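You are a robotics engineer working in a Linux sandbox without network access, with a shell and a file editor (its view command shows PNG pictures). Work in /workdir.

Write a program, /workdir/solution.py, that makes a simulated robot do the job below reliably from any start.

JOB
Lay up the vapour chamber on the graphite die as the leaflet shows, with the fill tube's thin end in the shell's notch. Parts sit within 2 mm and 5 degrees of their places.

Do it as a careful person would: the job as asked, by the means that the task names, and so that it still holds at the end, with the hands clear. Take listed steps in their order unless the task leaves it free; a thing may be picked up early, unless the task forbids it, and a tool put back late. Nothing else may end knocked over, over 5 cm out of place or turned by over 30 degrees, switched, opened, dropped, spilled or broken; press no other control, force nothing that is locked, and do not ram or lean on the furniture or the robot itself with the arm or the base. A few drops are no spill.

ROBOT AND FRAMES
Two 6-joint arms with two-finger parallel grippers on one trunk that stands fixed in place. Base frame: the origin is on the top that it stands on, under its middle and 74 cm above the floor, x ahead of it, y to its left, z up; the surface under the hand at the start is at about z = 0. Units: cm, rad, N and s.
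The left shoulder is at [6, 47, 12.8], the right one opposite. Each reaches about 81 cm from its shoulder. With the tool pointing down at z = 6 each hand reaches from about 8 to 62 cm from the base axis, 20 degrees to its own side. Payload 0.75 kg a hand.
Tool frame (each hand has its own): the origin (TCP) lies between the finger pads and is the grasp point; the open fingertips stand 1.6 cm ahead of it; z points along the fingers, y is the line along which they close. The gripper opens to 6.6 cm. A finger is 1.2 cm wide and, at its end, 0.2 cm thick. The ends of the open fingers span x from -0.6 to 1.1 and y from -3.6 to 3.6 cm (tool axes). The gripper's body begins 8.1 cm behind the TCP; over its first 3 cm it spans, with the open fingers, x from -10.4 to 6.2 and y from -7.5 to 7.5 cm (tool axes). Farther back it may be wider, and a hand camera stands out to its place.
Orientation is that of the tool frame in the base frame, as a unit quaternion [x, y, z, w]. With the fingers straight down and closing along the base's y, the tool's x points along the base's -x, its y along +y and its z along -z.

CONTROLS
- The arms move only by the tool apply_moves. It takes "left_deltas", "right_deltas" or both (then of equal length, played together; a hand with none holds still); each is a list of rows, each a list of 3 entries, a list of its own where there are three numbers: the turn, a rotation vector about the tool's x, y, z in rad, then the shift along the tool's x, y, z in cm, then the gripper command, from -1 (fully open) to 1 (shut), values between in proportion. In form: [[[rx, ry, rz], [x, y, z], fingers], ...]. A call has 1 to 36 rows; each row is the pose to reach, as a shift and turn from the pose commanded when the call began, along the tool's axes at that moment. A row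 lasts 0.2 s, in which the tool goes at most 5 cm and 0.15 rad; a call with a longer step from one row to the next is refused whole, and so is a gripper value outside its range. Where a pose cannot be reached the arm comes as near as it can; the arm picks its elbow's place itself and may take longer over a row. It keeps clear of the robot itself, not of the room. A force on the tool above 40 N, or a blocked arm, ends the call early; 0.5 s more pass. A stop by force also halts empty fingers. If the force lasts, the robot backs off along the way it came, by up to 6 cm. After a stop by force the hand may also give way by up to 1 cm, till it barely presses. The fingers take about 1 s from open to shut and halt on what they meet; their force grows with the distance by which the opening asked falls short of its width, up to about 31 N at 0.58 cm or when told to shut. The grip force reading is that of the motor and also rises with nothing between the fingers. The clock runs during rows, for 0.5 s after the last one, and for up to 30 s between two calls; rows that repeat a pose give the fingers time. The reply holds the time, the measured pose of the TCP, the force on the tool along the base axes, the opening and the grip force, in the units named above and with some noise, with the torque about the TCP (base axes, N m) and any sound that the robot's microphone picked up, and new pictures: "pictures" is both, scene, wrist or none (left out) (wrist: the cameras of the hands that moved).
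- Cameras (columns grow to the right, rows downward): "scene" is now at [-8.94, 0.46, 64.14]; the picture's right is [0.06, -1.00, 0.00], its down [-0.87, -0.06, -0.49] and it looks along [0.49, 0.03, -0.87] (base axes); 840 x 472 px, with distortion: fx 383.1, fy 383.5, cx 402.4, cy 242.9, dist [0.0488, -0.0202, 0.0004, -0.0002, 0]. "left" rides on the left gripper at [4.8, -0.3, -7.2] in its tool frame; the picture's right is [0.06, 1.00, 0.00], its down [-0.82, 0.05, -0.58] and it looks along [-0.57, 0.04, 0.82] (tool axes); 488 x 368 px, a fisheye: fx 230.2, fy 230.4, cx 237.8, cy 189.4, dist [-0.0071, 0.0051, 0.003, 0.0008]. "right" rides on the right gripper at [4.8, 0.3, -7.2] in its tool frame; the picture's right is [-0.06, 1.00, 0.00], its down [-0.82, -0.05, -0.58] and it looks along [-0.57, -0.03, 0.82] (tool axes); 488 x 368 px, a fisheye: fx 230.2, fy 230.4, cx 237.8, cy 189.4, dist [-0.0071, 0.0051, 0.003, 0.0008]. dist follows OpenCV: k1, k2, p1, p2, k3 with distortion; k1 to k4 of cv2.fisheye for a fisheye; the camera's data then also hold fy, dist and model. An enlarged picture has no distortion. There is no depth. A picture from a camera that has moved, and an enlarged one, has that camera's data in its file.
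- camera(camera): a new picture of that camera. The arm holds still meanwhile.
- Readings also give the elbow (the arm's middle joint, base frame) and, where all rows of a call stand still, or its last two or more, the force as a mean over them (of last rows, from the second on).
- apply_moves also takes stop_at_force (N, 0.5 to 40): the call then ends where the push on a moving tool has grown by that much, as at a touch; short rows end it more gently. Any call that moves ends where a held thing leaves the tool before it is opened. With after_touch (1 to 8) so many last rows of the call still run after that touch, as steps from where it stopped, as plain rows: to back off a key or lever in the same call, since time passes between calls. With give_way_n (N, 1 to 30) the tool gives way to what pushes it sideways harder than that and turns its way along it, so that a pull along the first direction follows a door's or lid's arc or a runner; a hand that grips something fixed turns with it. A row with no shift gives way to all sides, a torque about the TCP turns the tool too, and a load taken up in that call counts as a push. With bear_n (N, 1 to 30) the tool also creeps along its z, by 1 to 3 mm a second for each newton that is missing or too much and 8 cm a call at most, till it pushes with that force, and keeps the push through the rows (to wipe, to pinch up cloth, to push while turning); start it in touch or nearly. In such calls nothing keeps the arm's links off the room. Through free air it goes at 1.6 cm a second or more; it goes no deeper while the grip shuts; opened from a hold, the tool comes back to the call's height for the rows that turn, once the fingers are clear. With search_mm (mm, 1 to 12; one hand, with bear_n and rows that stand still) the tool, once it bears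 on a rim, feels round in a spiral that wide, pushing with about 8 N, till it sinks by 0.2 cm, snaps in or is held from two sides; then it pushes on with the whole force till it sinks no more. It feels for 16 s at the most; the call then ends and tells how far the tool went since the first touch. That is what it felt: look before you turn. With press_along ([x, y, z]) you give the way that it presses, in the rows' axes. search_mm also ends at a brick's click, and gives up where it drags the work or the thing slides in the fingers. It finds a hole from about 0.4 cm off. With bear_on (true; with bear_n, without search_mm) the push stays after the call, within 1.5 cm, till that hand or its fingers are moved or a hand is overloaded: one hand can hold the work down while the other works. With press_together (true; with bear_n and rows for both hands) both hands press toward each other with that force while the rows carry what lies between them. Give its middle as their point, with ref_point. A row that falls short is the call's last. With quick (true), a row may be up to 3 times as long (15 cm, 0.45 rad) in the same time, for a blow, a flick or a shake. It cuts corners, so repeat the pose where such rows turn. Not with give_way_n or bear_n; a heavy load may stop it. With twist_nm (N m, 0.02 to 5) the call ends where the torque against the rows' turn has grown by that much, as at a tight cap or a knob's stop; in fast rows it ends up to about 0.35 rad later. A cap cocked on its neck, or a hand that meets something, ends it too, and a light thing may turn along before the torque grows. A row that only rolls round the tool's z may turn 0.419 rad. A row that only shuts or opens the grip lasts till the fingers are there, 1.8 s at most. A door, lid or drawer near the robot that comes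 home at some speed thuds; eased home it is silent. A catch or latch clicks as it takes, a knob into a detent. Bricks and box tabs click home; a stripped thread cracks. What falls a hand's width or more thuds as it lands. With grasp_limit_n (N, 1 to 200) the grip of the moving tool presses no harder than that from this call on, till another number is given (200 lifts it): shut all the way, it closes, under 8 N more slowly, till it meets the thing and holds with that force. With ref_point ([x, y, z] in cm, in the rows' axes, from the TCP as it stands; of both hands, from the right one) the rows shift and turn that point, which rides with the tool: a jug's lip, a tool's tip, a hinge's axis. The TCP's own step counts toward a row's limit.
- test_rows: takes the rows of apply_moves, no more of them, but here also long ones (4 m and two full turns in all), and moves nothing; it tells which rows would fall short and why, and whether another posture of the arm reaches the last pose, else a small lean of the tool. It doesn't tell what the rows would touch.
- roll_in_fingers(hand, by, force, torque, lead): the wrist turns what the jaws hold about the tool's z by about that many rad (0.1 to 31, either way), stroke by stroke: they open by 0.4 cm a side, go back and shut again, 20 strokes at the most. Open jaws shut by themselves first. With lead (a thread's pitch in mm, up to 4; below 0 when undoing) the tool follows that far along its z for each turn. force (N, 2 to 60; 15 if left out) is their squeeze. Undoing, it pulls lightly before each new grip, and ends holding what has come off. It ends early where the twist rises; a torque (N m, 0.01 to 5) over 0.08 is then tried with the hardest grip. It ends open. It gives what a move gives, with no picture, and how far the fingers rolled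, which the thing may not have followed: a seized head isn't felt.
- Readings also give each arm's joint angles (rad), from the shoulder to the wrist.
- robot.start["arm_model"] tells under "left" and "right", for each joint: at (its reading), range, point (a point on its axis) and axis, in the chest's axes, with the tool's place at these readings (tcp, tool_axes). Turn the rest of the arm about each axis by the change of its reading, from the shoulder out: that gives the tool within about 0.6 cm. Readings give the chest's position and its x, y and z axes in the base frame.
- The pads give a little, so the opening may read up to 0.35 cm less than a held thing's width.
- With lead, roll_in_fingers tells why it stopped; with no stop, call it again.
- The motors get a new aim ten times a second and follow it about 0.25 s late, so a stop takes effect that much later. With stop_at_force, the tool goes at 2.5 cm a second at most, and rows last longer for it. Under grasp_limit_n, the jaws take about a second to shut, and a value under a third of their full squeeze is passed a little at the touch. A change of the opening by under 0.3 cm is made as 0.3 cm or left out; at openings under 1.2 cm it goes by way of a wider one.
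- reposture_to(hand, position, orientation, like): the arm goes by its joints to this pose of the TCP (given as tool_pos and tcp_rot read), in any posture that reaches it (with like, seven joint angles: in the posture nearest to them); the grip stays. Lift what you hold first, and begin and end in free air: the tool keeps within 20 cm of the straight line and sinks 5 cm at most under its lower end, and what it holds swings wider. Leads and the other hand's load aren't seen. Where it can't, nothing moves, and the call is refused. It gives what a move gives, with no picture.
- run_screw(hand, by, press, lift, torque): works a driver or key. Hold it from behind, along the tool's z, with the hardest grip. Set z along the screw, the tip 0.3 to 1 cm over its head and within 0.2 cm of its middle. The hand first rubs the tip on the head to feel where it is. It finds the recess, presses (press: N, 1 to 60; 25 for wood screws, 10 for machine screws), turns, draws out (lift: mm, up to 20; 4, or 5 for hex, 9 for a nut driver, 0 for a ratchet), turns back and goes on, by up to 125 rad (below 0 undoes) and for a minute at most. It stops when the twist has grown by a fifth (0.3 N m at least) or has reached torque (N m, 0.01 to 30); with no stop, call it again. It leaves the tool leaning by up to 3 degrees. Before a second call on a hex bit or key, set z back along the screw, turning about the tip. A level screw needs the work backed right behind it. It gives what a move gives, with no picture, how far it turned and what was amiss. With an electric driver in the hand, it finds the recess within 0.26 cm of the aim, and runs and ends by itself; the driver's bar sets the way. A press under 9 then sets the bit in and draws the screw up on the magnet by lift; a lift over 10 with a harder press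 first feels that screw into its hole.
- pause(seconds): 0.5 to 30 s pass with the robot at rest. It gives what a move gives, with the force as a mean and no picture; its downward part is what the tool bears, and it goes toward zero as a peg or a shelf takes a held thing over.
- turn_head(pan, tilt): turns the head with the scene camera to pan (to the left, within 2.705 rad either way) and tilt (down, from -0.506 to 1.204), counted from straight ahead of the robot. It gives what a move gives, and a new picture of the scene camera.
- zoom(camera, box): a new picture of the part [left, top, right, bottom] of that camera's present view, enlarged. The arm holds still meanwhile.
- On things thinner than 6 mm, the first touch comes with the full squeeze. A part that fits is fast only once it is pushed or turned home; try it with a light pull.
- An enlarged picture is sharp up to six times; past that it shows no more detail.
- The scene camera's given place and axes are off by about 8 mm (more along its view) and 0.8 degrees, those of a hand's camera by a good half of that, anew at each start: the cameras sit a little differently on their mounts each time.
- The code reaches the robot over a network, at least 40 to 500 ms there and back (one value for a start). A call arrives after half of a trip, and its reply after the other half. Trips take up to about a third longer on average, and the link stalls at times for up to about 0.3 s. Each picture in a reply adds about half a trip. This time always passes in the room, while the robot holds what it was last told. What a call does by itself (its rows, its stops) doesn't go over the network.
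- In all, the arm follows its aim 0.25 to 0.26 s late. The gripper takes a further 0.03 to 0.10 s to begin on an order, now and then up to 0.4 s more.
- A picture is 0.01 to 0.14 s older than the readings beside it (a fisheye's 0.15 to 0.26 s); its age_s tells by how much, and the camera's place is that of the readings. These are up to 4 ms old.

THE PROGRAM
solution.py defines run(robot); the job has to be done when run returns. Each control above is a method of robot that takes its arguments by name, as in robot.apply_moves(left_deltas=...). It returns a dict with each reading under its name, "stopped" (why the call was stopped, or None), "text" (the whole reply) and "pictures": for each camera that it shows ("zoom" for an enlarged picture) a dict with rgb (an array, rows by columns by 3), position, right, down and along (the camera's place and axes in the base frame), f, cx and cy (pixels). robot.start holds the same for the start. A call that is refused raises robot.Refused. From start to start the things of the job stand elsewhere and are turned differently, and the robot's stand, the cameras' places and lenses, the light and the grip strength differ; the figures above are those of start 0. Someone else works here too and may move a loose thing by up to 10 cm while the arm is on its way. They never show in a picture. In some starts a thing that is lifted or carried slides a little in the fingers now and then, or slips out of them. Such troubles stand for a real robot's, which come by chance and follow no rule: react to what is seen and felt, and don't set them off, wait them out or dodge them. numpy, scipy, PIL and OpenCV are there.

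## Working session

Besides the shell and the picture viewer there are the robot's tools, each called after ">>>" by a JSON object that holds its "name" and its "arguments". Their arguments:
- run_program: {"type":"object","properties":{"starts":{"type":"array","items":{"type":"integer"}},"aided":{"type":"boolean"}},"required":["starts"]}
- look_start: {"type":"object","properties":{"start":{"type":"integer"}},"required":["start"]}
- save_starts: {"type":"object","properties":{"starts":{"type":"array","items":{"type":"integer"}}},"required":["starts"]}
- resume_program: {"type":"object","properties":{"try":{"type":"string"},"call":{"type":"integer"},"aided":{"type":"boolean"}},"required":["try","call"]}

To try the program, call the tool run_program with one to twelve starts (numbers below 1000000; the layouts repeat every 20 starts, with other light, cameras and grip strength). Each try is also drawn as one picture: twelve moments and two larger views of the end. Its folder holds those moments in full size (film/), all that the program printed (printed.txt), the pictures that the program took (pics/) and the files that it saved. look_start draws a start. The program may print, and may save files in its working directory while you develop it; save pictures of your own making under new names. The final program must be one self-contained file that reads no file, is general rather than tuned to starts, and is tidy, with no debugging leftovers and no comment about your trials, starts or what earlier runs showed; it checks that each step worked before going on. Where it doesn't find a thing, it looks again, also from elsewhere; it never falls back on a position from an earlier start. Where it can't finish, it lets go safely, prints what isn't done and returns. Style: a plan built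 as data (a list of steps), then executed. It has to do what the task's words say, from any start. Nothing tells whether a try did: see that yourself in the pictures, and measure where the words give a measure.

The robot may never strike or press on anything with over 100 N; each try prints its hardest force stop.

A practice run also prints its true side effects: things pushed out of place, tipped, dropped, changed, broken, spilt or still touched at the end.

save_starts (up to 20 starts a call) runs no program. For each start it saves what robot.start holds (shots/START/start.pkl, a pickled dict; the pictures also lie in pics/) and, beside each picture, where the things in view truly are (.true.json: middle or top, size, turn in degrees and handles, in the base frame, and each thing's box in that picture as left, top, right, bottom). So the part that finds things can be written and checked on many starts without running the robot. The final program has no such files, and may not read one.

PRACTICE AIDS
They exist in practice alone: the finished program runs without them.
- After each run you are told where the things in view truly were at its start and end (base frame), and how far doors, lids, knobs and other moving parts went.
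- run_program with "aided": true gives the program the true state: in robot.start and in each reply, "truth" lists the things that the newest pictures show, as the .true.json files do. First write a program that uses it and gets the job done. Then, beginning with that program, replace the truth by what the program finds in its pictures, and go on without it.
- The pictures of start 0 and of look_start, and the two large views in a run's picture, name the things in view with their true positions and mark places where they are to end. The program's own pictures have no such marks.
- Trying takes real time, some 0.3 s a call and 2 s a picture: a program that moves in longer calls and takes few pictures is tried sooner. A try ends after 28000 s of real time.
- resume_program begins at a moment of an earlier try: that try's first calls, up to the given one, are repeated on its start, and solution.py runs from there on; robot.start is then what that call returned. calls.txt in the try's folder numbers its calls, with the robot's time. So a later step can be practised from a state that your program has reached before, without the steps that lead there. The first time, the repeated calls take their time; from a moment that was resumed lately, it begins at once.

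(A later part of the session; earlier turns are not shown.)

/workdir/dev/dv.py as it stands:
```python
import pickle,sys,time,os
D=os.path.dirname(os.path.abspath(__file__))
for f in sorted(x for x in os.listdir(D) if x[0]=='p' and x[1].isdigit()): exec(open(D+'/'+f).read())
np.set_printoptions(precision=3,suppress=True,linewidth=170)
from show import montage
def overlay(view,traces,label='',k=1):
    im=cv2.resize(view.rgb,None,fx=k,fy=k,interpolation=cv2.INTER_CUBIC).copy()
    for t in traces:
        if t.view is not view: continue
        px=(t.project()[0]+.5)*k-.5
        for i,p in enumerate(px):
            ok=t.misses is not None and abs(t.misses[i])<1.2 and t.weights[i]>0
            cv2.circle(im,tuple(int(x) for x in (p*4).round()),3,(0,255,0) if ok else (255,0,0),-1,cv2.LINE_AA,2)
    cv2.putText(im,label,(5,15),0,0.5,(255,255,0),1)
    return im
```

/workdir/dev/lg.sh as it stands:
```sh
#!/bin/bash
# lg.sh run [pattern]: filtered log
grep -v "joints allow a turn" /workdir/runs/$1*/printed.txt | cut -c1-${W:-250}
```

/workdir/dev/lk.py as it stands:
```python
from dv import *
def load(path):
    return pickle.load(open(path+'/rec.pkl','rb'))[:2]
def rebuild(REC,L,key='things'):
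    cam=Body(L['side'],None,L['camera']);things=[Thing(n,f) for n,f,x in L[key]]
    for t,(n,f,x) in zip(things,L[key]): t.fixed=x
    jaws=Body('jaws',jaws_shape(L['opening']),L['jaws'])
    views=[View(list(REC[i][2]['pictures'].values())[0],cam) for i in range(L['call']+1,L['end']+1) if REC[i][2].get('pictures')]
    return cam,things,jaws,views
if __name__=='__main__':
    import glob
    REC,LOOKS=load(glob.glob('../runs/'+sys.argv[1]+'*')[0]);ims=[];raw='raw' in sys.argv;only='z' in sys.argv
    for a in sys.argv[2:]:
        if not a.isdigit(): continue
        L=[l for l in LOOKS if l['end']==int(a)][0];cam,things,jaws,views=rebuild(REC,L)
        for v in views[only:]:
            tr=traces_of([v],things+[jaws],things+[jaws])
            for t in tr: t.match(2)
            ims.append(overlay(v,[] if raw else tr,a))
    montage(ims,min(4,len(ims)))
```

>>> {"name": "run_program", "arguments": {"starts": [1,2,3,9]}}

```text
start 1: the program ran to its end; ended at 741 s after 448 calls; force stops 0; side effects: none; picture: runs/014_start1/film.png
truly, at the start (base frame, cm): milled shell middle [18.5, 24.1, 2.3], turned -63.0 degrees; holed wick middle [26.1, 27.9, 1.9], turned -63.0 degrees; sintered ring middle [19.3, -4.6, 2.0], turned -66.0 degrees; sintered ring middle [21.1, -8.7, 2.0], turned -66.0 degrees; sintered ring middle [23.0, -12.8, 2.0], turned -66.0 degrees; fill tube middle [18.2, -12.6, 2.2], turned -66.0 degrees; closing sheet middle [33.7, 31.7, 1.9], turned -63.0 degrees; pressure block middle [35.2, -17.1, 1.5], turned -56.0 degrees; ring weight middle [22.2, -32.1, 1.3], turned 43.0 degrees; ribbed board middle [26.1, 27.9, 0.9], turned -63.0 degrees; pegged board middle [18.8, -9.8, 1.1], turned -66.0 degrees; lay-up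 leaflet middle [56.5, 11.2, 13.3], turned -92.0 degrees
truly, at the end (base frame, cm): milled shell middle [35.0, 5.0, 3.9], turned -90.0 degrees; sintered ring middle [35.0, 7.9, 4.0], turned -81.0 degrees; fill tube middle [30.0, 2.4, 3.9], turned -90.0 degrees; closing sheet middle [35.0, 5.0, 4.3], turned -90.0 degrees; pressure block middle [35.0, 5.0, 6.0], turned 90.0 degrees; ring weight middle [35.0, 5.0, 7.4], turned -96.0 degrees; ribbed board middle [26.1, 27.9, 0.9], turned -63.0 degrees; mesh roll middle [61.5, -51.5, 8.0], turned -105.0 degrees; shell carton middle [59.5, 55.0, 5.5], turned -86.0 degrees; mesh roll middle [63.0, -42.0, 8.0], turned -80.0 degrees
 1.4] mm [-0.  -0.2 -0.1] deg
[419 691]    stroke [-0.2  0.3  2.4] mm [ 0.2 -0.  -0.2] deg
[420 693]    stroke [-0.1 -0.1  2.5] mm [ 0.2  0.  -0.1] deg
[421 695]    stroke [-0.1  0.3  2. ] mm [ 0.3  0.  -0. ] deg
[422 697]    stroke [1.1 0.2 6. ] mm [ 0.4 -0.2  0. ] deg
[423 700]    stroke [-0.6 -0.8 -0.9] mm [-0.   0.2  0.1] deg
[425 700] look r [34.47  5.22  8.92] innov [-0.2 -0.8  0.7] mm [-0.2  0.   0.1] deg  die:0.81 shee:0.70 bloc:0.49 weig:0.65 hold [-0.28  0.    1.19] d [-0. -0. -0.] mm [0. 0. 0.] deg MISS [-0.8 -1.7 16.4] mm [-0.2  0.2  0.1] deg 2.9s
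[425 700]   lower False
[426 704]    stroke [0.2 1.  5.9] mm [ 0.3 -0.4  0.1] deg
[427 706]    stroke [ 0.3 -0.2  3.1] mm [ 0.2  0.  -0.1] deg
[428 708]    stroke [0.9 0.6 1.2] mm [ 0.4  0.  -0. ] deg
[429 711]    stroke [ 0.5 -0.6  0.3] mm [-0.2 -0.3 -0. ] deg
[430 713]    stroke [ 0.1 -0.4 -2.4] mm [-0.1  0.2 -0.2] deg
[431 715]    stroke [-0.2  0.  -1.5] mm [ 0.   0.1 -0. ] deg
[432 717]    stroke [-0.1  0.1 -0.6] mm [-0.  0. -0.] deg
[434 717] look r [34.55  5.48  8.84] innov [ 0.1  0.8 -0.4] mm [ 0.2  0.  -0.1] deg  die:0.82 shee:0.68 bloc:0.55 weig:0.62 hold [-0.33 -0.    1.38] d [-0.5 -0.1  1.9] mm [ 0.2 -0.   0. ] deg MISS [-0.1  0.9 13.6] mm [ 0.1  0.3 -0.1] deg 3.0s
[435 721]    shift -0.90 [ 0.3  0.2 -8.8] mm [ 0.1  0.  -0.2] deg F [6.5, 11.5, 0.3]
[437 721] look r [34.6   5.48  8.02] innov [ 0.2 -0.2  0.7] mm [-0.  -0.1  0. ] deg  die:0.81 shee:0.68 bloc:0.41 weig:0.65 hold [-0.35 -0.01  1.37] d [-0.2 -0.  -0.1] mm [ 0.1 -0.7  0. ] deg MISS [0.5 0.7 5.4] mm [-0.5  0.3 -0.3] deg 6.8s
[438 724]    shift -0.59 [-0.1  0.1 -4.4] mm [0.1 0.  0. ] deg F [5.6, 8.5, 0.9]
[440 724] look r [34.61  5.47  7.6 ] innov [ 0.1 -0.3  0.2] mm [ 0. -0.  0.] deg  die:0.83 shee:0.70 bloc:0.44 weig:0.65 hold [-0.36 -0.01  1.37] d [-0.  0.  0.] mm [-0. -0. -0.] deg MISS [0.6 0.5 1.2] mm [-0.5  0.3 -0.3] deg 6.9s
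[440 724]   lower True
[440 724] LET GO [34.6   5.4   6.18]
[442 730]    grip 6.0 -> 6.05 0.1 [-0.8 -1.8 -0.1] mm [-0.5  0.2  0.1] deg
[443 731]    shift 2.50 [ 0.7  1.3 24.5] mm [ 0.4 -0.2 -0.2] deg F [-5.7, -7.8, -4.9]
[445 731] look r [34.58  5.46  9.96] innov [-0.1  0.4 -0.7] mm [-0.2 -0.   0. ] deg  die:0.75 shee:0.80 bloc:0.32 weig:0.48 tube:0.54  2.6s
[445 731] VERIFY weight True | 0.52 [ 0.2 -0.1 -0. ] mm [ 0. -0.  0.] deg | 0.54 [ 0.1 -0.2 -0.1] mm [-0.2  0.  -0. ] deg
[446 735]    shift 2.04 [ 0.5  0.8 29.9] mm [ 0.8 -0.5  0.1] deg F [-11.3, -18.7, -5.0]
The lay-up is done.
[448 741] real 982 s

start 2: the program ran to its end; ended at 565 s after 502 calls; force stops 0; side effects: none; picture: runs/014_start2/film.png
truly, at the start (base frame, cm): milled shell middle [8.9, 24.8, 2.3], turned -85.0 degrees; holed wick middle [17.4, 25.5, 1.9], turned -85.0 degrees; sintered ring middle [18.7, -18.4, 2.0], turned -106.0 degrees; sintered ring middle [17.4, -22.8, 2.0], turned -106.0 degrees; sintered ring middle [16.1, -27.1, 2.0], turned -106.0 degrees; fill tube middle [12.7, -23.8, 2.2], turned -106.0 degrees; closing sheet middle [25.8, 26.3, 1.9], turned -85.0 degrees; pressure block middle [30.3, -34.5, 1.5], turned -90.0 degrees; ring weight middle [38.8, -12.4, 1.3], turned -90.0 degrees; lay-up leaflet middle [53.2, 7.5, 13.3], turned -89.0 degrees; ribbed board middle [17.4, 25.5, 0.9], turned -85.0 degrees; pegged board middle [14.9, -22.0, 1.1], turned -106.0 degrees
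truly, at the end (base frame, cm): milled shell middle [30.0, 0.0, 3.9], turned -90.0 degrees; sintered ring middle [30.1, 2.7, 4.0], turned -91.0 degrees; fill tube middle [25.0, -2.6, 3.9], turned -90.0 degrees; closing sheet middle [30.0, 0.0, 4.3], turned -90.0 degrees; pressure block middle [30.0, 0.1, 6.0], turned -90.0 degrees; ring weight middle [30.0, 0.1, 7.4], turned -135.0 degrees; ribbed board middle [17.4, 25.5, 0.9], turned -85.0 degrees; shell carton middle [54.5, 50.0, 5.5], turned -86.0 degrees; mesh roll middle [56.5, -56.5, 8.0], turned -105.0 degrees; mesh roll middle [58.0, -47.0, 8.0], turned -80.0 degrees; pegged board middle [15.0, -22.1, 1.1], turned -106.0 degrees
eig:0.66 hold [0.   0.   1.17] d [ 0. -0. -0.] mm [-0.  0.  0.] deg MISS [ 0.7  1.7 27.7] mm [-0.   0.  -0.1] deg 2.2s
[474 530]    stroke [-0.   0.1 -1.4] mm [-0.1  0.3 -0.1] deg
[475 532]    stroke [-1.4 -0.  -1.5] mm [-0.2  0.1 -0. ] deg
[476 534]    stroke [0.9 0.8 4.4] mm [ 0.2 -0.2 -0.2] deg
[477 536]    stroke [ 0.3 -0.7  1.7] mm [ 0.1 -0.1  0.1] deg
[478 537]    stroke [0.4 1.1 4.7] mm [ 0.5 -0.1  0.1] deg
[479 539]    stroke [ 0.3 -0.3  2.3] mm [ 0.1 -0.   0.2] deg
[480 541]    stroke [-0.1 -0.2  1.9] mm [ 0.2  0.  -0. ] deg
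[481 543]    stroke [0.9 1.5 3.3] mm [ 0.4 -0.1  0.1] deg
[482 545]    stroke [-0.6 -0.6 -2.2] mm [-0.1  0.1  0.1] deg
[483 546]    stroke [-0.5  0.  -0.1] mm [-0.  -0.1 -0.2] deg
[485 546] look r [29.2   0.86  8.8 ] innov [-0.1  0.2 -0.5] mm [-0.3 -0.  -0. ] deg  die:0.78 shee:0.68 bloc:0.59 weig:0.67 hold [0.   0.   1.17] d [0. 0. 0.] mm [0. 0. 0.] deg MISS [-0.7  0.2 15.8] mm [-0.3 -0.1 -0.2] deg 2.3s
[486 549]    shift -0.90 [ 0.6  1.6 -4.4] mm [ 0.5 -0.2  0.1] deg F [2.1, 3.3, -0.3]
[488 549] look r [29.27  1.04  8.35] innov [ 0.1  0.1 -0.1] mm [-0.2 -0.  -0.1] deg  die:0.70 shee:0.37 bloc:0.62 weig:0.68 hold [0.   0.   1.17] d [ 0.  0. -0.] mm [-0.  0.  0.] deg MISS [ 0.   2.  11.3] mm [-0.  -0.2 -0.2] deg 3.7s
[489 551]    shift -1.18 [ 0.4 -0.7 -8.8] mm [ 0.1 -0.  -0.1] deg F [1.3, 2.0, 1.5]
[491 551] look r [29.3   0.96  7.49] innov [-0.  -0.1  0.2] mm [-0.2 -0.   0. ] deg  die:0.73 shee:0.37 bloc:0.68 weig:0.66 hold [ 0.03 -0.    1.17] d [ 0.3 -0.  -0. ] mm [ 0.1  0.8 -0. ] deg MISS [0.3 1.  2.7] mm [-0.9 -0.1 -0.2] deg 3.2s
[492 553]    shift -0.32 [ 0.   0.  -1.3] mm [ 0. -0.  0.] deg F [2.4, 5.3, -0.1]
[494 553] look r [29.3   0.96  7.38] innov [-0.  -0.   0.2] mm [ 0. -0.  0.] deg  die:0.75 shee:0.37 bloc:0.65 weig:0.65 hold [ 0.03 -0.    1.17] d [-0. -0.  0.] mm [ 0. -0. -0.] deg MISS [0.3 1.  1.6] mm [-0.9 -0.2 -0.2] deg 3.1s
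[494 553]   lower True
[494 553] LET GO [29.3   0.94  6.21]
[496 557]    grip 6.0 -> 6.02 0.0 [-0.2 -0.3 -0.5] mm [-0.1  0.   0. ] deg
[497 558]    shift 2.50 [ 0.7  1.2 26.5] mm [ 0.4 -0.2 -0.1] deg F [0.5, -0.1, -5.5]
[499 558] look r [29.34  1.06  9.91] innov [-0.1  0.1 -0.7] mm [0.3 0.  0.1] deg  die:0.71 shee:0.33 bloc:0.49 weig:0.14  1.7s
[499 558] VERIFY weight True | 0.48 [ 0.2  0.7 -0. ] mm [ 0. -0. -0.] deg | 0.48 [ 0.2  0.8 -0. ] mm [ 0.  -0.1  0. ] deg
[500 560]    shift 2.09 [ 0.8  1.5 21.7] mm [ 0.4 -0.2 -0. ] deg F [-1.1, -1.9, -6.2]
The lay-up is done.
[502 565] real 872 s

start 3: the program ran to its end; ended at 550 s after 441 calls; force stops 0; side effects: none; picture: runs/014_start3/film.png
truly, at the start (base frame, cm): milled shell middle [20.8, 31.0, 2.3], turned -61.0 degrees; holed wick middle [28.2, 35.1, 1.9], turned -61.0 degrees; sintered ring middle [12.8, -5.8, 2.0], turned -89.0 degrees; sintered ring middle [12.9, -10.3, 2.0], turned -89.0 degrees; sintered ring middle [13.0, -14.8, 2.0], turned -89.0 degrees; fill tube middle [8.7, -12.7, 2.2], turned -89.0 degrees; closing sheet middle [35.7, 39.2, 1.9], turned -61.0 degrees; pressure block middle [32.8, -20.1, 1.5], turned -130.0 degrees; ring weight middle [38.0, 2.1, 1.3], turned 111.0 degrees; lay-up leaflet middle [53.9, 10.0, 13.3], turned -90.0 degrees; pegged board middle [10.3, -10.4, 1.1], turned -89.0 degrees; ribbed board middle [28.2, 35.1, 0.9], turned -61.0 degrees
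truly, at the end (base frame, cm): milled shell middle [30.0, 10.0, 3.9], turned -90.0 degrees; fill tube middle [24.9, 7.4, 3.9], turned -90.0 degrees; closing sheet middle [30.0, 10.0, 4.3], turned 90.0 degrees; pressure block middle [30.0, 10.0, 6.0], turned -90.0 degrees; ring weight middle [30.1, 9.9, 7.4], turned -113.0 degrees; ribbed board middle [28.2, 35.1, 0.9], turned -61.0 degrees; mesh roll middle [56.5, -46.5, 8.0], turned -105.0 degrees; shell carton middle [54.5, 60.0, 5.5], turned -86.0 degrees; mesh roll middle [58.0, -37.0, 8.0], turned -80.0 degrees
.2  0.6 87. ] mm [0.8 0.5 0.1] deg F [-5.3, 8.7, -7.8]
[414 517]    shift 1.24 [ 0.3 -0.2  9.8] mm [ 0.4  0.2 -0. ] deg F [-13.3, 18.4, -8.0]
[417 522] look l [29.79 10.05 10.32] innov [-0.9  1.2 -2.1] mm [ 0.3 -0.1 -0.1] deg  die:0.44 shel:0.74 bloc:0.57 weig:0.65 tube:0.59 shee:0.54 hold [-0.17 -0.    1.37] d [ 0.1 -0.1  0.8] mm [-0.  0.  0.] deg MISS [-0.4  2.3 28.9] mm [ 0.9  0.3 -0. ] deg 2.2s
[419 526]    stroke [-1.2  1.8 -3.4] mm [ 0.4  0.3 -0. ] deg
[420 528]    stroke [-1.5 -0.8 -1. ] mm [0.2 0.1 0. ] deg
[422 528] look l [29.72  9.79  9.88] innov [0.4 0.3 0.4] mm [ 0.   0.2 -0.1] deg  die:0.41 shel:0.56 bloc:0.61 weig:0.64 tube:0.61 shee:0.40 hold [-0.17  0.    1.36] d [ 0.   0.  -0.1] mm [-0.1 -0.   0. ] deg MISS [-1.1 -0.5 24.5] mm [ 0.3  0.3 -0. ] deg 2.1s
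[423 531]    stroke [-0.3  0.7 -0.2] mm [ 0.   0.1 -0.1] deg
[424 532]    stroke [-0.4 -0.6 -1.1] mm [ 0.  -0.1 -0.1] deg
[425 534]    stroke [ 0.4  0.3 -0.7] mm [0.1 0.1 0.2] deg
[427 534] look l [29.85  9.89  9.01] innov [-0.   0.2  0. ] mm [-0.2  0.3  0.1] deg  die:0.30 shel:0.59 bloc:0.56 weig:0.65 tube:0.53 shee:0.37 hold [-0.17  0.    1.37] d [-0. -0.  0.] mm [ 0. -0.  0.] deg MISS [ 0.2  0.6 15.8] mm [-0.1  0.4  0.3] deg 2.0s
[428 536]    shift -0.90 [ 0.3 -0.9 -9.5] mm [0.  0.1 0. ] deg F [0.2, -0.4, 0.4]
[430 536] look l [29.91  9.82  8.08] innov [0.3 0.2 0.3] mm [-0.1  0.1  0.1] deg  die:0.30 shel:0.72 bloc:0.59 weig:0.66 tube:0.43 shee:0.50 hold [-0.16  0.    1.36] d [ 0.1  0.  -0.1] mm [-0.   0.2 -0. ] deg MISS [ 0.7 -0.1  6.6] mm [-0.   0.8  0.4] deg 4.3s
[431 539]    shift -0.71 [-0.  -0.3 -5.9] mm [0.1 0.1 0. ] deg F [-0.2, 0.9, 4.5]
[433 539] look l [29.9   9.79  7.48] innov [-0.1 -0.  -0.1] mm [ 0.  -0.  -0.1] deg  die:0.20 shel:0.66 bloc:0.53 weig:0.62 tube:0.43 shee:0.53 hold [-0.17 -0.    1.37] d [-0.  -0.   0.1] mm [ 0.1 -0.1 -0. ] deg MISS [ 0.5 -0.5  0.5] mm [-0.   0.8  0.3] deg 3.9s
[433 539]   lower True
[433 539] LET GO [30.    9.68  6.11]
[435 542]    grip 6.0 -> 6.01 0.1 [ 1.4 -2.3  1.8] mm [-0.3 -0.2 -0. ] deg
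[436 543]    shift 2.50 [ 1.7 -2.5 27.4] mm [-0.4 -0.3 -0. ] deg F [1.4, -0.5, -6.2]
[438 543] look l [30.16  9.35 10.45] innov [-0.5  0.3  0.4] mm [-0.1 -0.7 -0. ] deg  die:0.36 bloc:0.41 weig:0.20 shee:0.51  2.1s
[438 543] VERIFY weight True | 0.47 [ 0.5 -0.6  0. ] mm [0. 0. 0.] deg | 0.54 [ 0.4 -0.6  0.2] mm [-0.1 -0.2  0.1] deg
[439 546]    shift 1.55 [ 1.4 -1.6 17.6] mm [-0.4 -0.4  0. ] deg F [1.7, -1.7, -5.4]
The lay-up is done.
[441 550] real 772 s

start 9: the program ran to its end; ended at 1340 s after 557 calls; force stops 0; side effects: none; picture: runs/014_start9/film.png
truly, at the start (base frame, cm): milled shell middle [21.0, 28.1, 2.3], turned -62.0 degrees; holed wick middle [28.5, 32.0, 1.9], turned -62.0 degrees; sintered ring middle [22.9, 1.3, 2.0], turned -83.0 degrees; sintered ring middle [23.5, -3.2, 2.0], turned -83.0 degrees; sintered ring middle [24.0, -7.7, 2.0], turned -83.0 degrees; fill tube middle [19.5, -6.0, 2.2], turned -83.0 degrees; closing sheet middle [36.1, 36.0, 1.9], turned -62.0 degrees; pressure block middle [35.2, -15.3, 1.5], turned -51.0 degrees; ring weight middle [26.1, -26.7, 1.3], turned -99.0 degrees; ribbed board middle [28.5, 32.0, 0.9], turned -62.0 degrees; pegged board middle [20.9, -3.5, 1.1], turned -83.0 degrees; lay-up leaflet middle [59.5, 13.3, 13.3], turned -97.0 degrees
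truly, at the end (base frame, cm): milled shell middle [40.0, 10.0, 5.9], turned -90.0 degrees; holed wick middle [28.5, 32.0, 1.9], turned -62.0 degrees; sintered ring middle [22.9, 1.3, 2.0], turned -83.0 degrees; sintered ring middle [23.5, -3.2, 2.0], turned -83.0 degrees; sintered ring middle [24.0, -7.7, 2.0], turned -83.0 degrees; fill tube middle [19.5, -6.0, 2.2], turned -83.0 degrees; closing sheet middle [36.1, 36.0, 1.9], turned -62.0 degrees; pressure block middle [35.2, -15.3, 1.5], turned -51.0 degrees; ring weight middle [26.1, -26.7, 1.3], turned -99.0 degrees; ribbed board middle [28.5, 32.0, 0.9], turned -62.0 degrees; mesh roll middle [66.5, -46.5, 8.0], turned -105.0 degrees
ell on the die's pins: the shell lies the other way round
[527 1297] RECOVER {'keep_hold': True}
[530 1306]    shift 0.83 [-0.2  0.7  7.6] mm [ 0.2  0.2 -0.1] deg F [-1.0, 1.2, -4.6]
[540 1310]   thing die [39.71  9.13  0.01] -90.6 tilt 0  fixed
[540 1310]   thing ribbed board [28.31 31.45  0.06] 116.8 tilt 0  
[540 1310]   thing pegged board [20.33 -4.2  -0.08] 95.9 tilt 0  
[540 1310]   thing sheet [36.04 35.3   1.82] 116.8 tilt 0  
[540 1310]   thing wick [28.44 31.48  1.8 ] 116.9 tilt 0  
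[540 1310]   thing block [ 34.53 -16.31   0.03] 128.1 tilt 0  
[540 1310]   thing weight [ 25.33 -27.74   0.01] 0.0 tilt 0  
[540 1310]   thing ring [22.47  0.55  1.81] -0.0 tilt 0  
[540 1310]   thing ring [22.95 -3.98  1.81] 0.0 tilt 0  
[540 1310]   thing ring [23.43 -8.51  1.81] 0.0 tilt 0  
[540 1310]   thing tube [18.92 -6.74  2.2 ] -84.1 tilt 0  
[540 1310]   thing shell [39.49  9.11  5.97] 89.7 tilt 10 STRAY 
[540 1310] PICK shell left cost 2.38 tips [0.  0.  0.1] [ 0.2   0.   -0.98] at [39.49  9.11  5.97] tilt 10 STRAY
[543 1318]    fit shell [39.62  9.12  5.86] yaw 90 tilt 11 0.244
[543 1318] look l [39.76  9.02 12.03] innov [ 2.2  3.5 -1. ] mm [-0.4  0.5 -0.3] deg  die:0.75 shel:0.48  6.0s
[543 1318]       way round own, twin [17.42 25.93]
shell on the die's pins: the shell lies the other way round
[543 1318] RECOVER {'keep_hold': False}
[546 1327]    shift 0.64 [ 0.1 -0.9  4.8] mm [-0.   0.2 -0.1] deg F [-0.4, -0.1, 0.2]
[556 1331]    fit shell [35.02  8.88  4.71] yaw 95 tilt 16 -0.111
[557 1331]    fit shell [35.47  9.03  3.94] yaw -86 tilt 21 -0.092
[557 1331]   thing die [39.71  9.13  0.01] -90.6 tilt 0  fixed
[557 1331]   thing ribbed board [28.31 31.45  0.06] 116.8 tilt 0  
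[557 1331]   thing pegged board [20.33 -4.2  -0.08] 95.9 tilt 0  
[557 1331]   thing sheet [36.03 35.3   1.82] 116.8 tilt 0  
[557 1331]   thing wick [28.43 31.5   1.8 ] 116.9 tilt 0  
[557 1331]   thing block [ 34.53 -16.31   0.04] 128.1 tilt 0  
[557 1331]   thing weight [ 25.34 -27.74   0.01] 0.0 tilt 0  
[557 1331]   thing ring [22.47  0.55  1.81] -0.0 tilt 0  
[557 1331]   thing ring [22.95 -3.98  1.81] 0.0 tilt 0  
[557 1331]   thing ring [23.43 -8.51  1.81] 0.0 tilt 0  
[557 1331]   thing tube [18.92 -6.74  2.2 ] -84.1 tilt 0  
Not done: shell on the die's pins; wick over the posts; ring on post 1; ring on post 2; ring on post 3; fill tube in the forks and the notch; closing sheet on the pins; pressure block on the pins; ring weight on the block's peg
[557 1331] real 2029 s
```

```bash
cd /workdir/dev; W=235 ./lg.sh 014_start9 | grep -v "  thing " | sed 's/innov.*deg  \([a-z]\)/\1/' | awk '/PICK shell/,0' | head -100
```

```text
[16 8] PICK shell left cost 0.05 tips [0.   0.   0.05] [ 0.  0. -1.] at [20.79 27.68  1.81] tilt 0 
[19 25] look l [20.82 26.55 12.36] ribb:0.53 shel:0.69 wick:0.24  2.1s
[19 25]       way round own, twin [75.79 65.25]
[22 27] look l [21.01 27.7   5.75] ribb:0.23 shel:0.64 wick:0.69  2.0s
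[22 27]       way round own, twin [67.74 51.74]
[23 30]    stroke [-0.  -0.1 -1.5] mm [-0.  0.  0.] deg
[25 30] look l [20.92 27.48  3.22] ribb:0.20 shel:0.67 wick:0.70  2.0s
[25 30]       way round own, twin [63.87 46.74]
[26 33]    stroke [-0.1 -0.1  0.5] mm [ 0.1  0.1 -0.3] deg
[28 35]    grip 0.0 -> 5.16 23.2 [-0.7  0.5  0.1] mm [0.1 0.2 0. ] deg
[28 35] PLACE shell on the die's pins [39.7   9.13  3.41]
[29 37]    shift 7.54 [ 0.   1.3 76.5] mm [0.2 0.1 0.2] deg F [0.3, 0.2, -8.0]
[32 40] look l [39.55  9.05  9.76] die:0.51 shel:0.69 hold [-0.08 -0.    0.12] d [-0.  -0.6  0.1] mm [-0.   0.1  0. ] deg MISS [-1.5 -1.5 62.3] mm [-0.8 -0.1 -0.3] deg 2.3s
[34 43]    stroke [0.1 2.  0.2] mm [ 0.1 -0.   0.1] deg
[35 45]    stroke [-0.3  0.9 -0.6] mm [0.2 0.2 0. ] deg
[37 45] look l [39.65  9.39  7.99] die:0.50 shel:0.69 hold [-0.08 -0.    0.12] d [-0.  0. -0.] mm [ 0.1  0.  -0. ] deg MISS [-0.6  1.8 44.6] mm [ 0.1  0.4 -0.1] deg 2.1s
[38 48]    stroke [-0.9 -2.7  3.8] mm [-0.4 -0.2 -0.2] deg
[39 49]    stroke [-0.1 -0.7  3.5] mm [-0.4  0.1  0.3] deg
[40 51]    stroke [-1.1 -1.7  3.2] mm [-0.1 -0.3 -0.1] deg
[41 53]    stroke [-0.3 -1.3  3.1] mm [-0.4 -0.2 -0.1] deg
[42 55]    stroke [-0.2 -1.3  3. ] mm [-0.3 -0.1 -0.1] deg
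[43 57]    stroke [-2.1 -1.6  2.8] mm [-0.2 -0.1  0.1] deg
[44 59]    stroke [-1.7 -1.8  2.6] mm [-0.2 -0.5 -0.1] deg
[45 61]    stroke [-2.6 -1.6  2.4] mm [-0.4  0.2 -0.1] deg
[46 62]    stroke [-0.9 -1.8  2.2] mm [ 0.  -0.  -0.2] deg
[47 64]    stroke [-0.5  0.1  1.7] mm [-0.1 -0.2  0.1] deg
[49 64] look l [39.63  9.23  7.35] die:0.42 shel:0.70 hold [-0.06  0.   -0.05] d [ 0.1  0.  -1.7] mm [-0.5 -0.4 -0.1] deg MISS [-0.7  0.4 39.9] mm [-0.5 -0.7  0.3] deg 2.3s
[50 66]    shift -0.90 [ 0.1 -0.1 -0.2] mm [-0.7 -0.6  0. ] deg F [2.6, -2.9, 19.6]
[52 66] look l [39.65  9.24  7.32] die:0.43 shel:0.68 hold [-0.05  0.   -0.1 ] d [ 0.1  0.  -0.4] mm [-0.2  0.6  0. ] deg MISS [-0.5  0.6 40. ] mm [-0.5 -1.4  0.3] deg 2.3s
[53 68]    shift -1.15 [  0.9   1.7 -16.6] mm [0.6 0.1 0.2] deg F [2.9, -2.1, 3.8]
[55 68] look l [39.62  9.33  5.75] die:0.08 shel:0.30 hold [ 0.12  0.11 -0.03] d [1.7 1.1 0.7] mm [-0.8 -0.6  0.2] deg MISS [ 0.3  3.1 23.6] mm [-0.6 -2.   0.2] deg 2.5s
[55 68]   lower False
[56 70]    shift 1.83 [-1.3  3.   5.2] mm [1.  1.  0.2] deg F [-3.0, 2.1, -7.8]
[57 71]    shift 1.31 [-1.7  2.1  5.5] mm [0.8 0.7 0. ] deg F [-6.3, 6.2, -5.3]
[58 73]    stroke [  2.6   3.8 -10. ] mm [0.7 0.5 0. ] deg
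[59 75]    stroke [ 1.3  2.1 -7.6] mm [0.6 0.4 0. ] deg
[60 77]    stroke [ 0.6 -0.4 -1.4] mm [ 0.2 -0.1  0. ] deg
[61 79]    stroke [-0.3  2.5 -3. ] mm [ 0.3  0.2 -0. ] deg
[62 81]    stroke [-0.2  1.5 -1.5] mm [-0.1  0.2 -0. ] deg
[63 82]    stroke [-0.4 -0.2  1.4] mm [-0.2  0.   0.3] deg
[64 84]    stroke [ 0.7  2.1 -2. ] mm [0.1 0.1 0. ] deg
[65 86]    stroke [-0.7  0.3 -2. ] mm [0.1 0.1 0. ] deg
[66 88]    stroke [-1.2 -0.5 -2. ] mm [-0.   0.2  0.1] deg
[67 90]    stroke [-0.4 -1.2  1.2] mm [-0.1 -0.2  0. ] deg
[68 92]    stroke [ 1.6 -0.3  1.8] mm [-0.1 -0.   0.1] deg
[69 94]    stroke [-1.2  0.3 -2. ] mm [0.1 0.  0. ] deg
[71 94] look l [39.6   9.12  6.76] die:0.24 shel:0.30 hold [ 0.1   0.17 -0.05] d [-0.2  0.5 -0.3] mm [0.2 0.9 0. ] deg MISS [ 0.7  0.9 34. ] mm [ 1.2 -0.1 -0.2] deg 2.0s
[72 96]    shift -0.90 [ 0.4 -0.3 -7.5] mm [-0.3 -0.3  0. ] deg F [2.0, -1.4, 1.5]
[74 96] look l [39.61  9.13  5.95] die:0.22 shel:0.31 hold [ 0.12  0.18 -0.09] d [ 0.2  0.1 -0.4] mm [-0.5 -0.5 -0.2] deg MISS [ 0.8  1.2 26.2] mm [ 0.6 -0.9  0.1] deg 1.9s
[75 100] STOPPED stopped in row 3 (left hand): the held thing left the tool; the commanded pose is now the measured one
shell on the die's pins: stopped in row 3 (left hand): the held thing left the tool; the commanded pose is now the measured one
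[75 100] RECOVER {'keep_hold': True}
[76 101] LET GO None
[78 103]    grip 1.7 -> 1.71 0.7 [ 0.3 -2.2  2. ] mm [-0.3  0.  -0.2] deg
[79 105]    shift 3.28 [ 1.6 -2.4 43.1] mm [-1.  -0.7 -0. ] deg F [0.3, -1.0, -9.1]
[80 106]    shift 3.12 [ 1.7 -1.6 42. ] mm [-1.  -0.8 -0.1] deg F [-0.6, 1.9, -7.1]
[91 111]    fit shell [33.73 30.93  1.33] yaw 18 tilt 4 -0.194
[91 111]    fit shell [33.93 31.23  0.94] yaw -164 tilt 4 -0.124
[92 111]    fit shell [55.96  5.34  0.1 ] yaw 1 tilt 8 -0.051
[92 111]    fit shell [55.92  5.33  0.12] yaw -179 tilt 7 -0.035
[93 111]    fit shell [63.44 51.16  0.35] yaw 0 tilt 5 -0.155
[93 111]    fit shell [61.65 50.39  2.25] yaw 176 tilt 29 -0.155
[101 111]    fit shell [31.15 29.36  4.67] yaw 19 tilt 40 -0.202
[101 111]    fit shell [31.06 29.28  4.3 ] yaw -160 tilt 36 -0.208
[102 111]    fit shell [54.14  5.13  1.86] yaw 1 tilt 7 -0.037
[102 111]    fit shell [55.9   5.34  0.15] yaw -179 tilt 7 -0.049
[103 111]    fit shell [62.76 50.68  1.01] yaw 0 tilt 5 -0.155
[103 111]    fit shell [61.62 50.37  2.28] yaw 176 tilt 29 -0.155
[103 111] SCAN shell 39.39133386016952 9.088687043505262
[104 167] TEXT apply_moves ['heard: thud']
[106 167] look l [39.54  8.55 12.24] die:0.73  2.5s
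[109 167]    fit shell [46.33 10.6   2.43] yaw 85 tilt 21 -0.136
[110 167]    fit shell [46.31 10.75  2.46] yaw -95 tilt 20 -0.138
[111 167]    fit shell [40.21  9.96  5.61] yaw 90 tilt 5 -0.081
[111 167]    fit shell [40.22 10.35  5.66] yaw -91 tilt 5 -0.117
[112 167]    fit shell [42.62 14.6   5.3 ] yaw 0 tilt 15 -0.089
[113 167]    fit shell [42.61 14.24  5.16] yaw -180 tilt 15 -0.105
[115 167]    fit shell [35.44 11.79  6.21] yaw 89 tilt 5 -0.006
[116 167]    fit shell [35.43 11.79  6.22] yaw -90 tilt 5 -0.002
[116 167]    fit shell [45.97 11.43  2.66] yaw 93 tilt 29 -0.118
[116 167]    fit shell [46.72 10.85  0.61] yaw -90 tilt 7 -0.141
[117 167]    fit shell [36.75 14.76  5.12] yaw 179 tilt 15 -0.015
[118 167]    fit shell [37.11 14.75  3.21] yaw -3 tilt 12 -0.047
[120 167]    fit shell [40.47  9.07  4.45] yaw 90 tilt 5 -0.048
[121 167]    fit shell [40.48  9.06  4.46] yaw -90 tilt 5 -0.049
[121 167] SCAN shell 12 -33
[126 236] look r [ 10.58 -34.85  11.03] innov [-14.6 -16.2  -8.7] mm [-1.3  1.9 -0.1] deg   1.9s
[129 236]    fit shell [  5.63 -31.81   0.92] yaw 90 tilt 3 -0.19
[130 236]    fit shell [  5.45 -31.76   0.82] yaw -90 tilt 3 -0.185
[131 236]    fit shell [ 19.17 -25.2    1.2 ] yaw 100 tilt 11 -0.166
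[131 236]    fit shell [ 18.59 -26.09   2.34] yaw -80 tilt 23 -0.164
[132 236]    fit shell [  4.06 -36.09   0.51] yaw 101 tilt 2 -0.273
[133 236]    fit shell [  4.61 -36.1    1.37] yaw -79 tilt 13 -0.275
[135 236]    fit shell [  2.77 -37.17   2.13] yaw 83 tilt 19 -0.238
[135 236]    fit shell [  2.38 -37.24   1.99] yaw -97 tilt 1 -0.237
[136 236]    fit shell [  5.83 -35.42   1.5 ] yaw 89 tilt 10 -0.201
[136 236]    fit shell [  5.97 -35.31   2.21] yaw -91 tilt 10 -0.198
[137 236]    fit shell [  5.63 -31.66   1.  ] yaw 89 tilt 11 -0.187
[137 236]    fit shell [  5.73 -31.78   1.29] yaw -90 tilt 11 -0.189
[139 236]    fit shell [ 22.45 -25.56   3.7 ] yaw 61 tilt 2 -0.006
```

```bash
cd /workdir/dev; W=200 ./lg.sh 014_start9 | grep  "^shell\|VERIFY\|PICK\|fit shell\|way round\|SCAN" | tail -70
```

```text
[408 960]    fit shell [37.51  5.41  5.47] yaw -0 tilt 0 0.03
[408 960]    fit shell [39.3  11.09  5.48] yaw 90 tilt 13 0.048
[408 960]    fit shell [39.56 10.9   6.05] yaw -90 tilt 11 0.077
[410 960]    fit shell [39.3   9.58  5.13] yaw 90 tilt 9 0.201
[411 960]    fit shell [39.53  9.35  5.72] yaw -90 tilt 10 0.243
[411 960] PICK shell left cost 1.80 tips [0.   0.   0.05] [ 0.  0. -1.] at [39.53  9.35  5.72] tilt 10 STRAY
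[414 1024]    fit shell [39.67  9.12  5.65] yaw -91 tilt 8 0.239
[414 1024]       way round own, twin [-3.99 -4.27]
[414 1024] PICK shell left cost 1.76 tips [0.   0.   0.05] [ 0.  0. -1.] at [39.65  9.13  5.67] tilt 9 STRAY
[417 1031]    fit shell [39.75  9.14  5.7 ] yaw -90 tilt 10 0.226
[417 1031]       way round own, twin [-4.25 -4.66]
[420 1036]       way round own, twin [ 0.55 -3.5 ]
[424 1041]       way round own, twin [ 0.88 -5.94]
shell on the die's pins: stopped in row 4 (left hand): the held thing left the tool; the commanded pose is now the measured one
[443 1059]    fit shell [35.06  8.85  4.63] yaw 96 tilt 17 -0.106
[443 1059]    fit shell [35.25  9.01  4.22] yaw -86 tilt 22 -0.099
[451 1059]    fit shell [35.37  9.07  4.27] yaw 90 tilt 10 -0.098
[451 1059]    fit shell [35.31  9.02  4.15] yaw -86 tilt 21 -0.096
[451 1059] SCAN shell 39.82181389613469 9.116153531399936
[457 1090]    fit shell [37.62  5.29  5.38] yaw 2 tilt 8 -0.037
[458 1090]    fit shell [37.53  5.24  5.04] yaw -180 tilt 8 0.014
[459 1090]    fit shell [39.17 11.31  5.22] yaw 90 tilt 10 0.139
[460 1090]    fit shell [39.18 11.24  5.25] yaw -90 tilt 10 0.087
[461 1090]    fit shell [42.38  4.93  5.77] yaw 173 tilt 14 -0.092
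[462 1090]    fit shell [42.39  5.07  5.87] yaw -7 tilt 14 -0.112
[463 1090]    fit shell [37.54  5.04  4.51] yaw -180 tilt 9 -0.001
[463 1090]    fit shell [37.54  5.03  4.51] yaw 0 tilt 10 -0.0
[463 1090]    fit shell [42.21  5.66  6.89] yaw 173 tilt 20 -0.101
[464 1090]    fit shell [41.69  4.74  4.5 ] yaw -7 tilt 16 -0.116
[464 1090]    fit shell [39.18 11.25  5.24] yaw 90 tilt 10 0.091
[464 1090]    fit shell [39.18 11.25  5.24] yaw -90 tilt 10 0.089
[466 1090]    fit shell [39.26  9.72  5.34] yaw 90 tilt 10 0.175
[467 1090]    fit shell [39.27  9.72  5.34] yaw -90 tilt 10 0.173
[467 1090] PICK shell left cost 2.03 tips [0.   0.   0.05] [ 0.  0. -1.] at [39.26  9.72  5.34] tilt 10 STRAY
[471 1161]    fit shell [39.6   9.16  5.72] yaw 89 tilt 11 0.275
[471 1161]       way round own, twin [26.47 14.24]
[471 1161] PICK shell left cost 2.06 tips [0.   0.   0.05] [ 0.  0. -1.] at [39.65  9.17  5.76] tilt 10 STRAY
[474 1168]       way round own, twin [ 7.92 -3.17]
[477 1170]       way round own, twin [ 5.3  -5.21]
[480 1172]       way round own, twin [ 4.98 -4.55]
shell on the die's pins: stopped in row 4 (left hand): the held thing left the tool; the commanded pose is now the measured one
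[499 1191]    fit shell [35.27  9.02  4.4 ] yaw 92 tilt 12 -0.106
[499 1191]    fit shell [35.45  9.09  4.2 ] yaw -91 tilt 8 -0.104
[507 1191]    fit shell [35.59  9.09  3.79] yaw 92 tilt 19 -0.095
[507 1191]    fit shell [36.46  9.19  2.66] yaw -95 tilt 21 -0.074
[507 1191] SCAN shell 39.88990823419683 8.958197237958009
[513 1223]    fit shell [37.34  5.01  5.63] yaw 1 tilt 16 -0.091
[513 1223]    fit shell [37.48  5.15  5.19] yaw 180 tilt 0 -0.039
[514 1223]    fit shell [39.18 11.25  5.2 ] yaw 90 tilt 10 0.143
[515 1223]    fit shell [39.19 11.21  5.22] yaw -90 tilt 10 0.085
[516 1223]    fit shell [42.35  5.25  6.21] yaw 173 tilt 21 -0.097
[517 1223]    fit shell [42.48  4.81  5.5 ] yaw -7 tilt 14 -0.142
[519 1223]    fit shell [37.52  4.97  4.02] yaw 178 tilt 5 -0.059
[520 1223]    fit shell [37.54  5.04  4.14] yaw -2 tilt 8 -0.058
[520 1223]    fit shell [41.22  4.56  4.04] yaw 178 tilt 16 -0.143
[520 1223]    fit shell [41.66  4.38  4.42] yaw -8 tilt 16 -0.167
[520 1223]    fit shell [39.19 11.21  5.22] yaw 90 tilt 10 0.085
[520 1223]    fit shell [39.19 11.21  5.21] yaw -90 tilt 10 0.089
[522 1223]    fit shell [39.26  9.73  5.07] yaw 90 tilt 10 0.168
[523 1223]    fit shell [39.27  9.73  5.08] yaw -90 tilt 10 0.174
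[523 1223] PICK shell left cost 2.17 tips [0.  0.  0.1] [ 0.2   0.   -0.98] at [39.27  9.73  5.08] tilt 10 STRAY
[527 1297]    fit shell [39.64  9.15  5.69] yaw -91 tilt 11 0.287
[527 1297]       way round own, twin [ 1.33 10.5 ]
shell on the die's pins: the shell lies the other way round
[540 1310] PICK shell left cost 2.38 tips [0.  0.  0.1] [ 0.2   0.   -0.98] at [39.49  9.11  5.97] tilt 10 STRAY
[543 1318]    fit shell [39.62  9.12  5.86] yaw 90 tilt 11 0.244
[543 1318]       way round own, twin [17.42 25.93]
shell on the die's pins: the shell lies the other way round
[556 1331]    fit shell [35.02  8.88  4.71] yaw 95 tilt 16 -0.111
[557 1331]    fit shell [35.47  9.03  3.94] yaw -86 tilt 21 -0.092
```

```bash
cd /workdir/dev; export OMP_NUM_THREADS=1 OPENBLAS_NUM_THREADS=1; python lk.py 014_start9 32 37 49 55; W=235 ./lg.sh 014_start9 | head -42 | grep -v "fit " | cut -c1-200; W=235 ./lg.sh 014_start9 | grep "^\[\(32\|37\|49\|52\|55\|71\|74\|106\) .*look" | cut -c1-120
```

```text
[5 8] calib left True cam from tips [ 4.13 -0.23 -9.34] [-0.9 -6.6  2.6] mm [ 0.4 -0.4 -0.1] deg
[6 8] calib right True cam from tips [ 4.19  0.32 -7.81] [ 0.8  3.7 -9.5] mm [0.2 0.1 0.1] deg
[16 8]   thing die [39.71  9.13  0.01] -90.6 tilt 0  fixed
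[16 8]   thing ribbed board [28.33 31.47  0.  ] 116.7 tilt 0  
[16 8]   thing pegged board [20.29 -4.21 -0.01] 96.0 tilt 0  
[16 8]   thing shell [20.79 27.68  1.81] -63.1 tilt 0  
[16 8]   thing sheet [36.04 35.32  1.8 ] 116.9 tilt 0  
[16 8]   thing wick [28.44 31.49  1.8 ] 116.8 tilt 0  
[16 8]   thing block [ 34.56 -16.31   0.  ] 128.1 tilt 0  
[16 8]   thing weight [ 25.33 -27.75   0.  ] 0.0 tilt 0  
[16 8]   thing ring [22.47  0.54  1.8 ] 0.0 tilt 0  
[16 8]   thing ring [22.94 -3.99  1.8 ] 0.0 tilt 0  
[16 8]   thing ring [23.42 -8.51  1.8 ] 0.0 tilt 0  
[16 8]   thing tube [18.91 -6.75  2.2 ] -84.1 tilt 0  
[16 8] PICK shell left cost 0.05 tips [0.   0.   0.05] [ 0.  0. -1.] at [20.79 27.68  1.81] tilt 0 
[19 25] look l [20.82 26.55 12.36] innov [ -2.2 -11.1   4.4] mm [-1.2 -1.7  0.7] deg  ribb:0.53 shel:0.69 wick:0.24  2.1s
[19 25]       way round own, twin [75.79 65.25]
[22 27] look l [21.01 27.7   5.75] innov [ 0.5 -0.2  0.8] mm [-0.  -0.3 -0. ] deg  ribb:0.23 shel:0.64 wick:0.69  2.0s
[22 27]       way round own, twin [67.74 51.74]
[23 30]    stroke [-0.  -0.1 -1.5] mm [-0.  0.  0.] deg
[32 40] look l [39.55  9.05  9.76] innov [ 0.2 -2.6  1.7] mm [-1.  -0.3 -0.2] deg  die:0.51 shel:0.69 hold [-0.08 -0.   
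[37 45] look l [39.65  9.39  7.99] innov [-0.3  0.9 -0.2] mm [-0.1  0.1 -0.1] deg  die:0.50 shel:0.69 hold [-0.08 -0.   
[49 64] look l [39.63  9.23  7.35] innov [-0.3  0.2 -0.4] mm [0.  0.  0.1] deg  die:0.42 shel:0.70 hold [-0.06  0.   -0.
[52 66] look l [39.65  9.24  7.32] innov [ 0.1  0.2 -0.1] mm [0.1 0.  0. ] deg  die:0.43 shel:0.68 hold [-0.05  0.   -0.
[55 68] look l [39.62  9.33  5.75] innov [-1.2 -0.9  0.9] mm [-0.1  0.1 -0.1] deg  die:0.08 shel:0.30 hold [ 0.12  0.11 
[71 94] look l [39.6   9.12  6.76] innov [ 1.4  0.8 -1.2] mm [ 0.3 -0.3 -0.1] deg  die:0.24 shel:0.30 hold [ 0.1   0.17 
[74 96] look l [39.61  9.13  5.95] innov [-0.3  0.4 -0.6] mm [0.2 0.  0. ] deg  die:0.22 shel:0.31 hold [ 0.12  0.18 -0.
[106 167] look l [39.54  8.55 12.24] innov [-0.5 -5.5 -3.1] mm [ 0.1  0.9 -0.4] deg  die:0.73  2.5s
```

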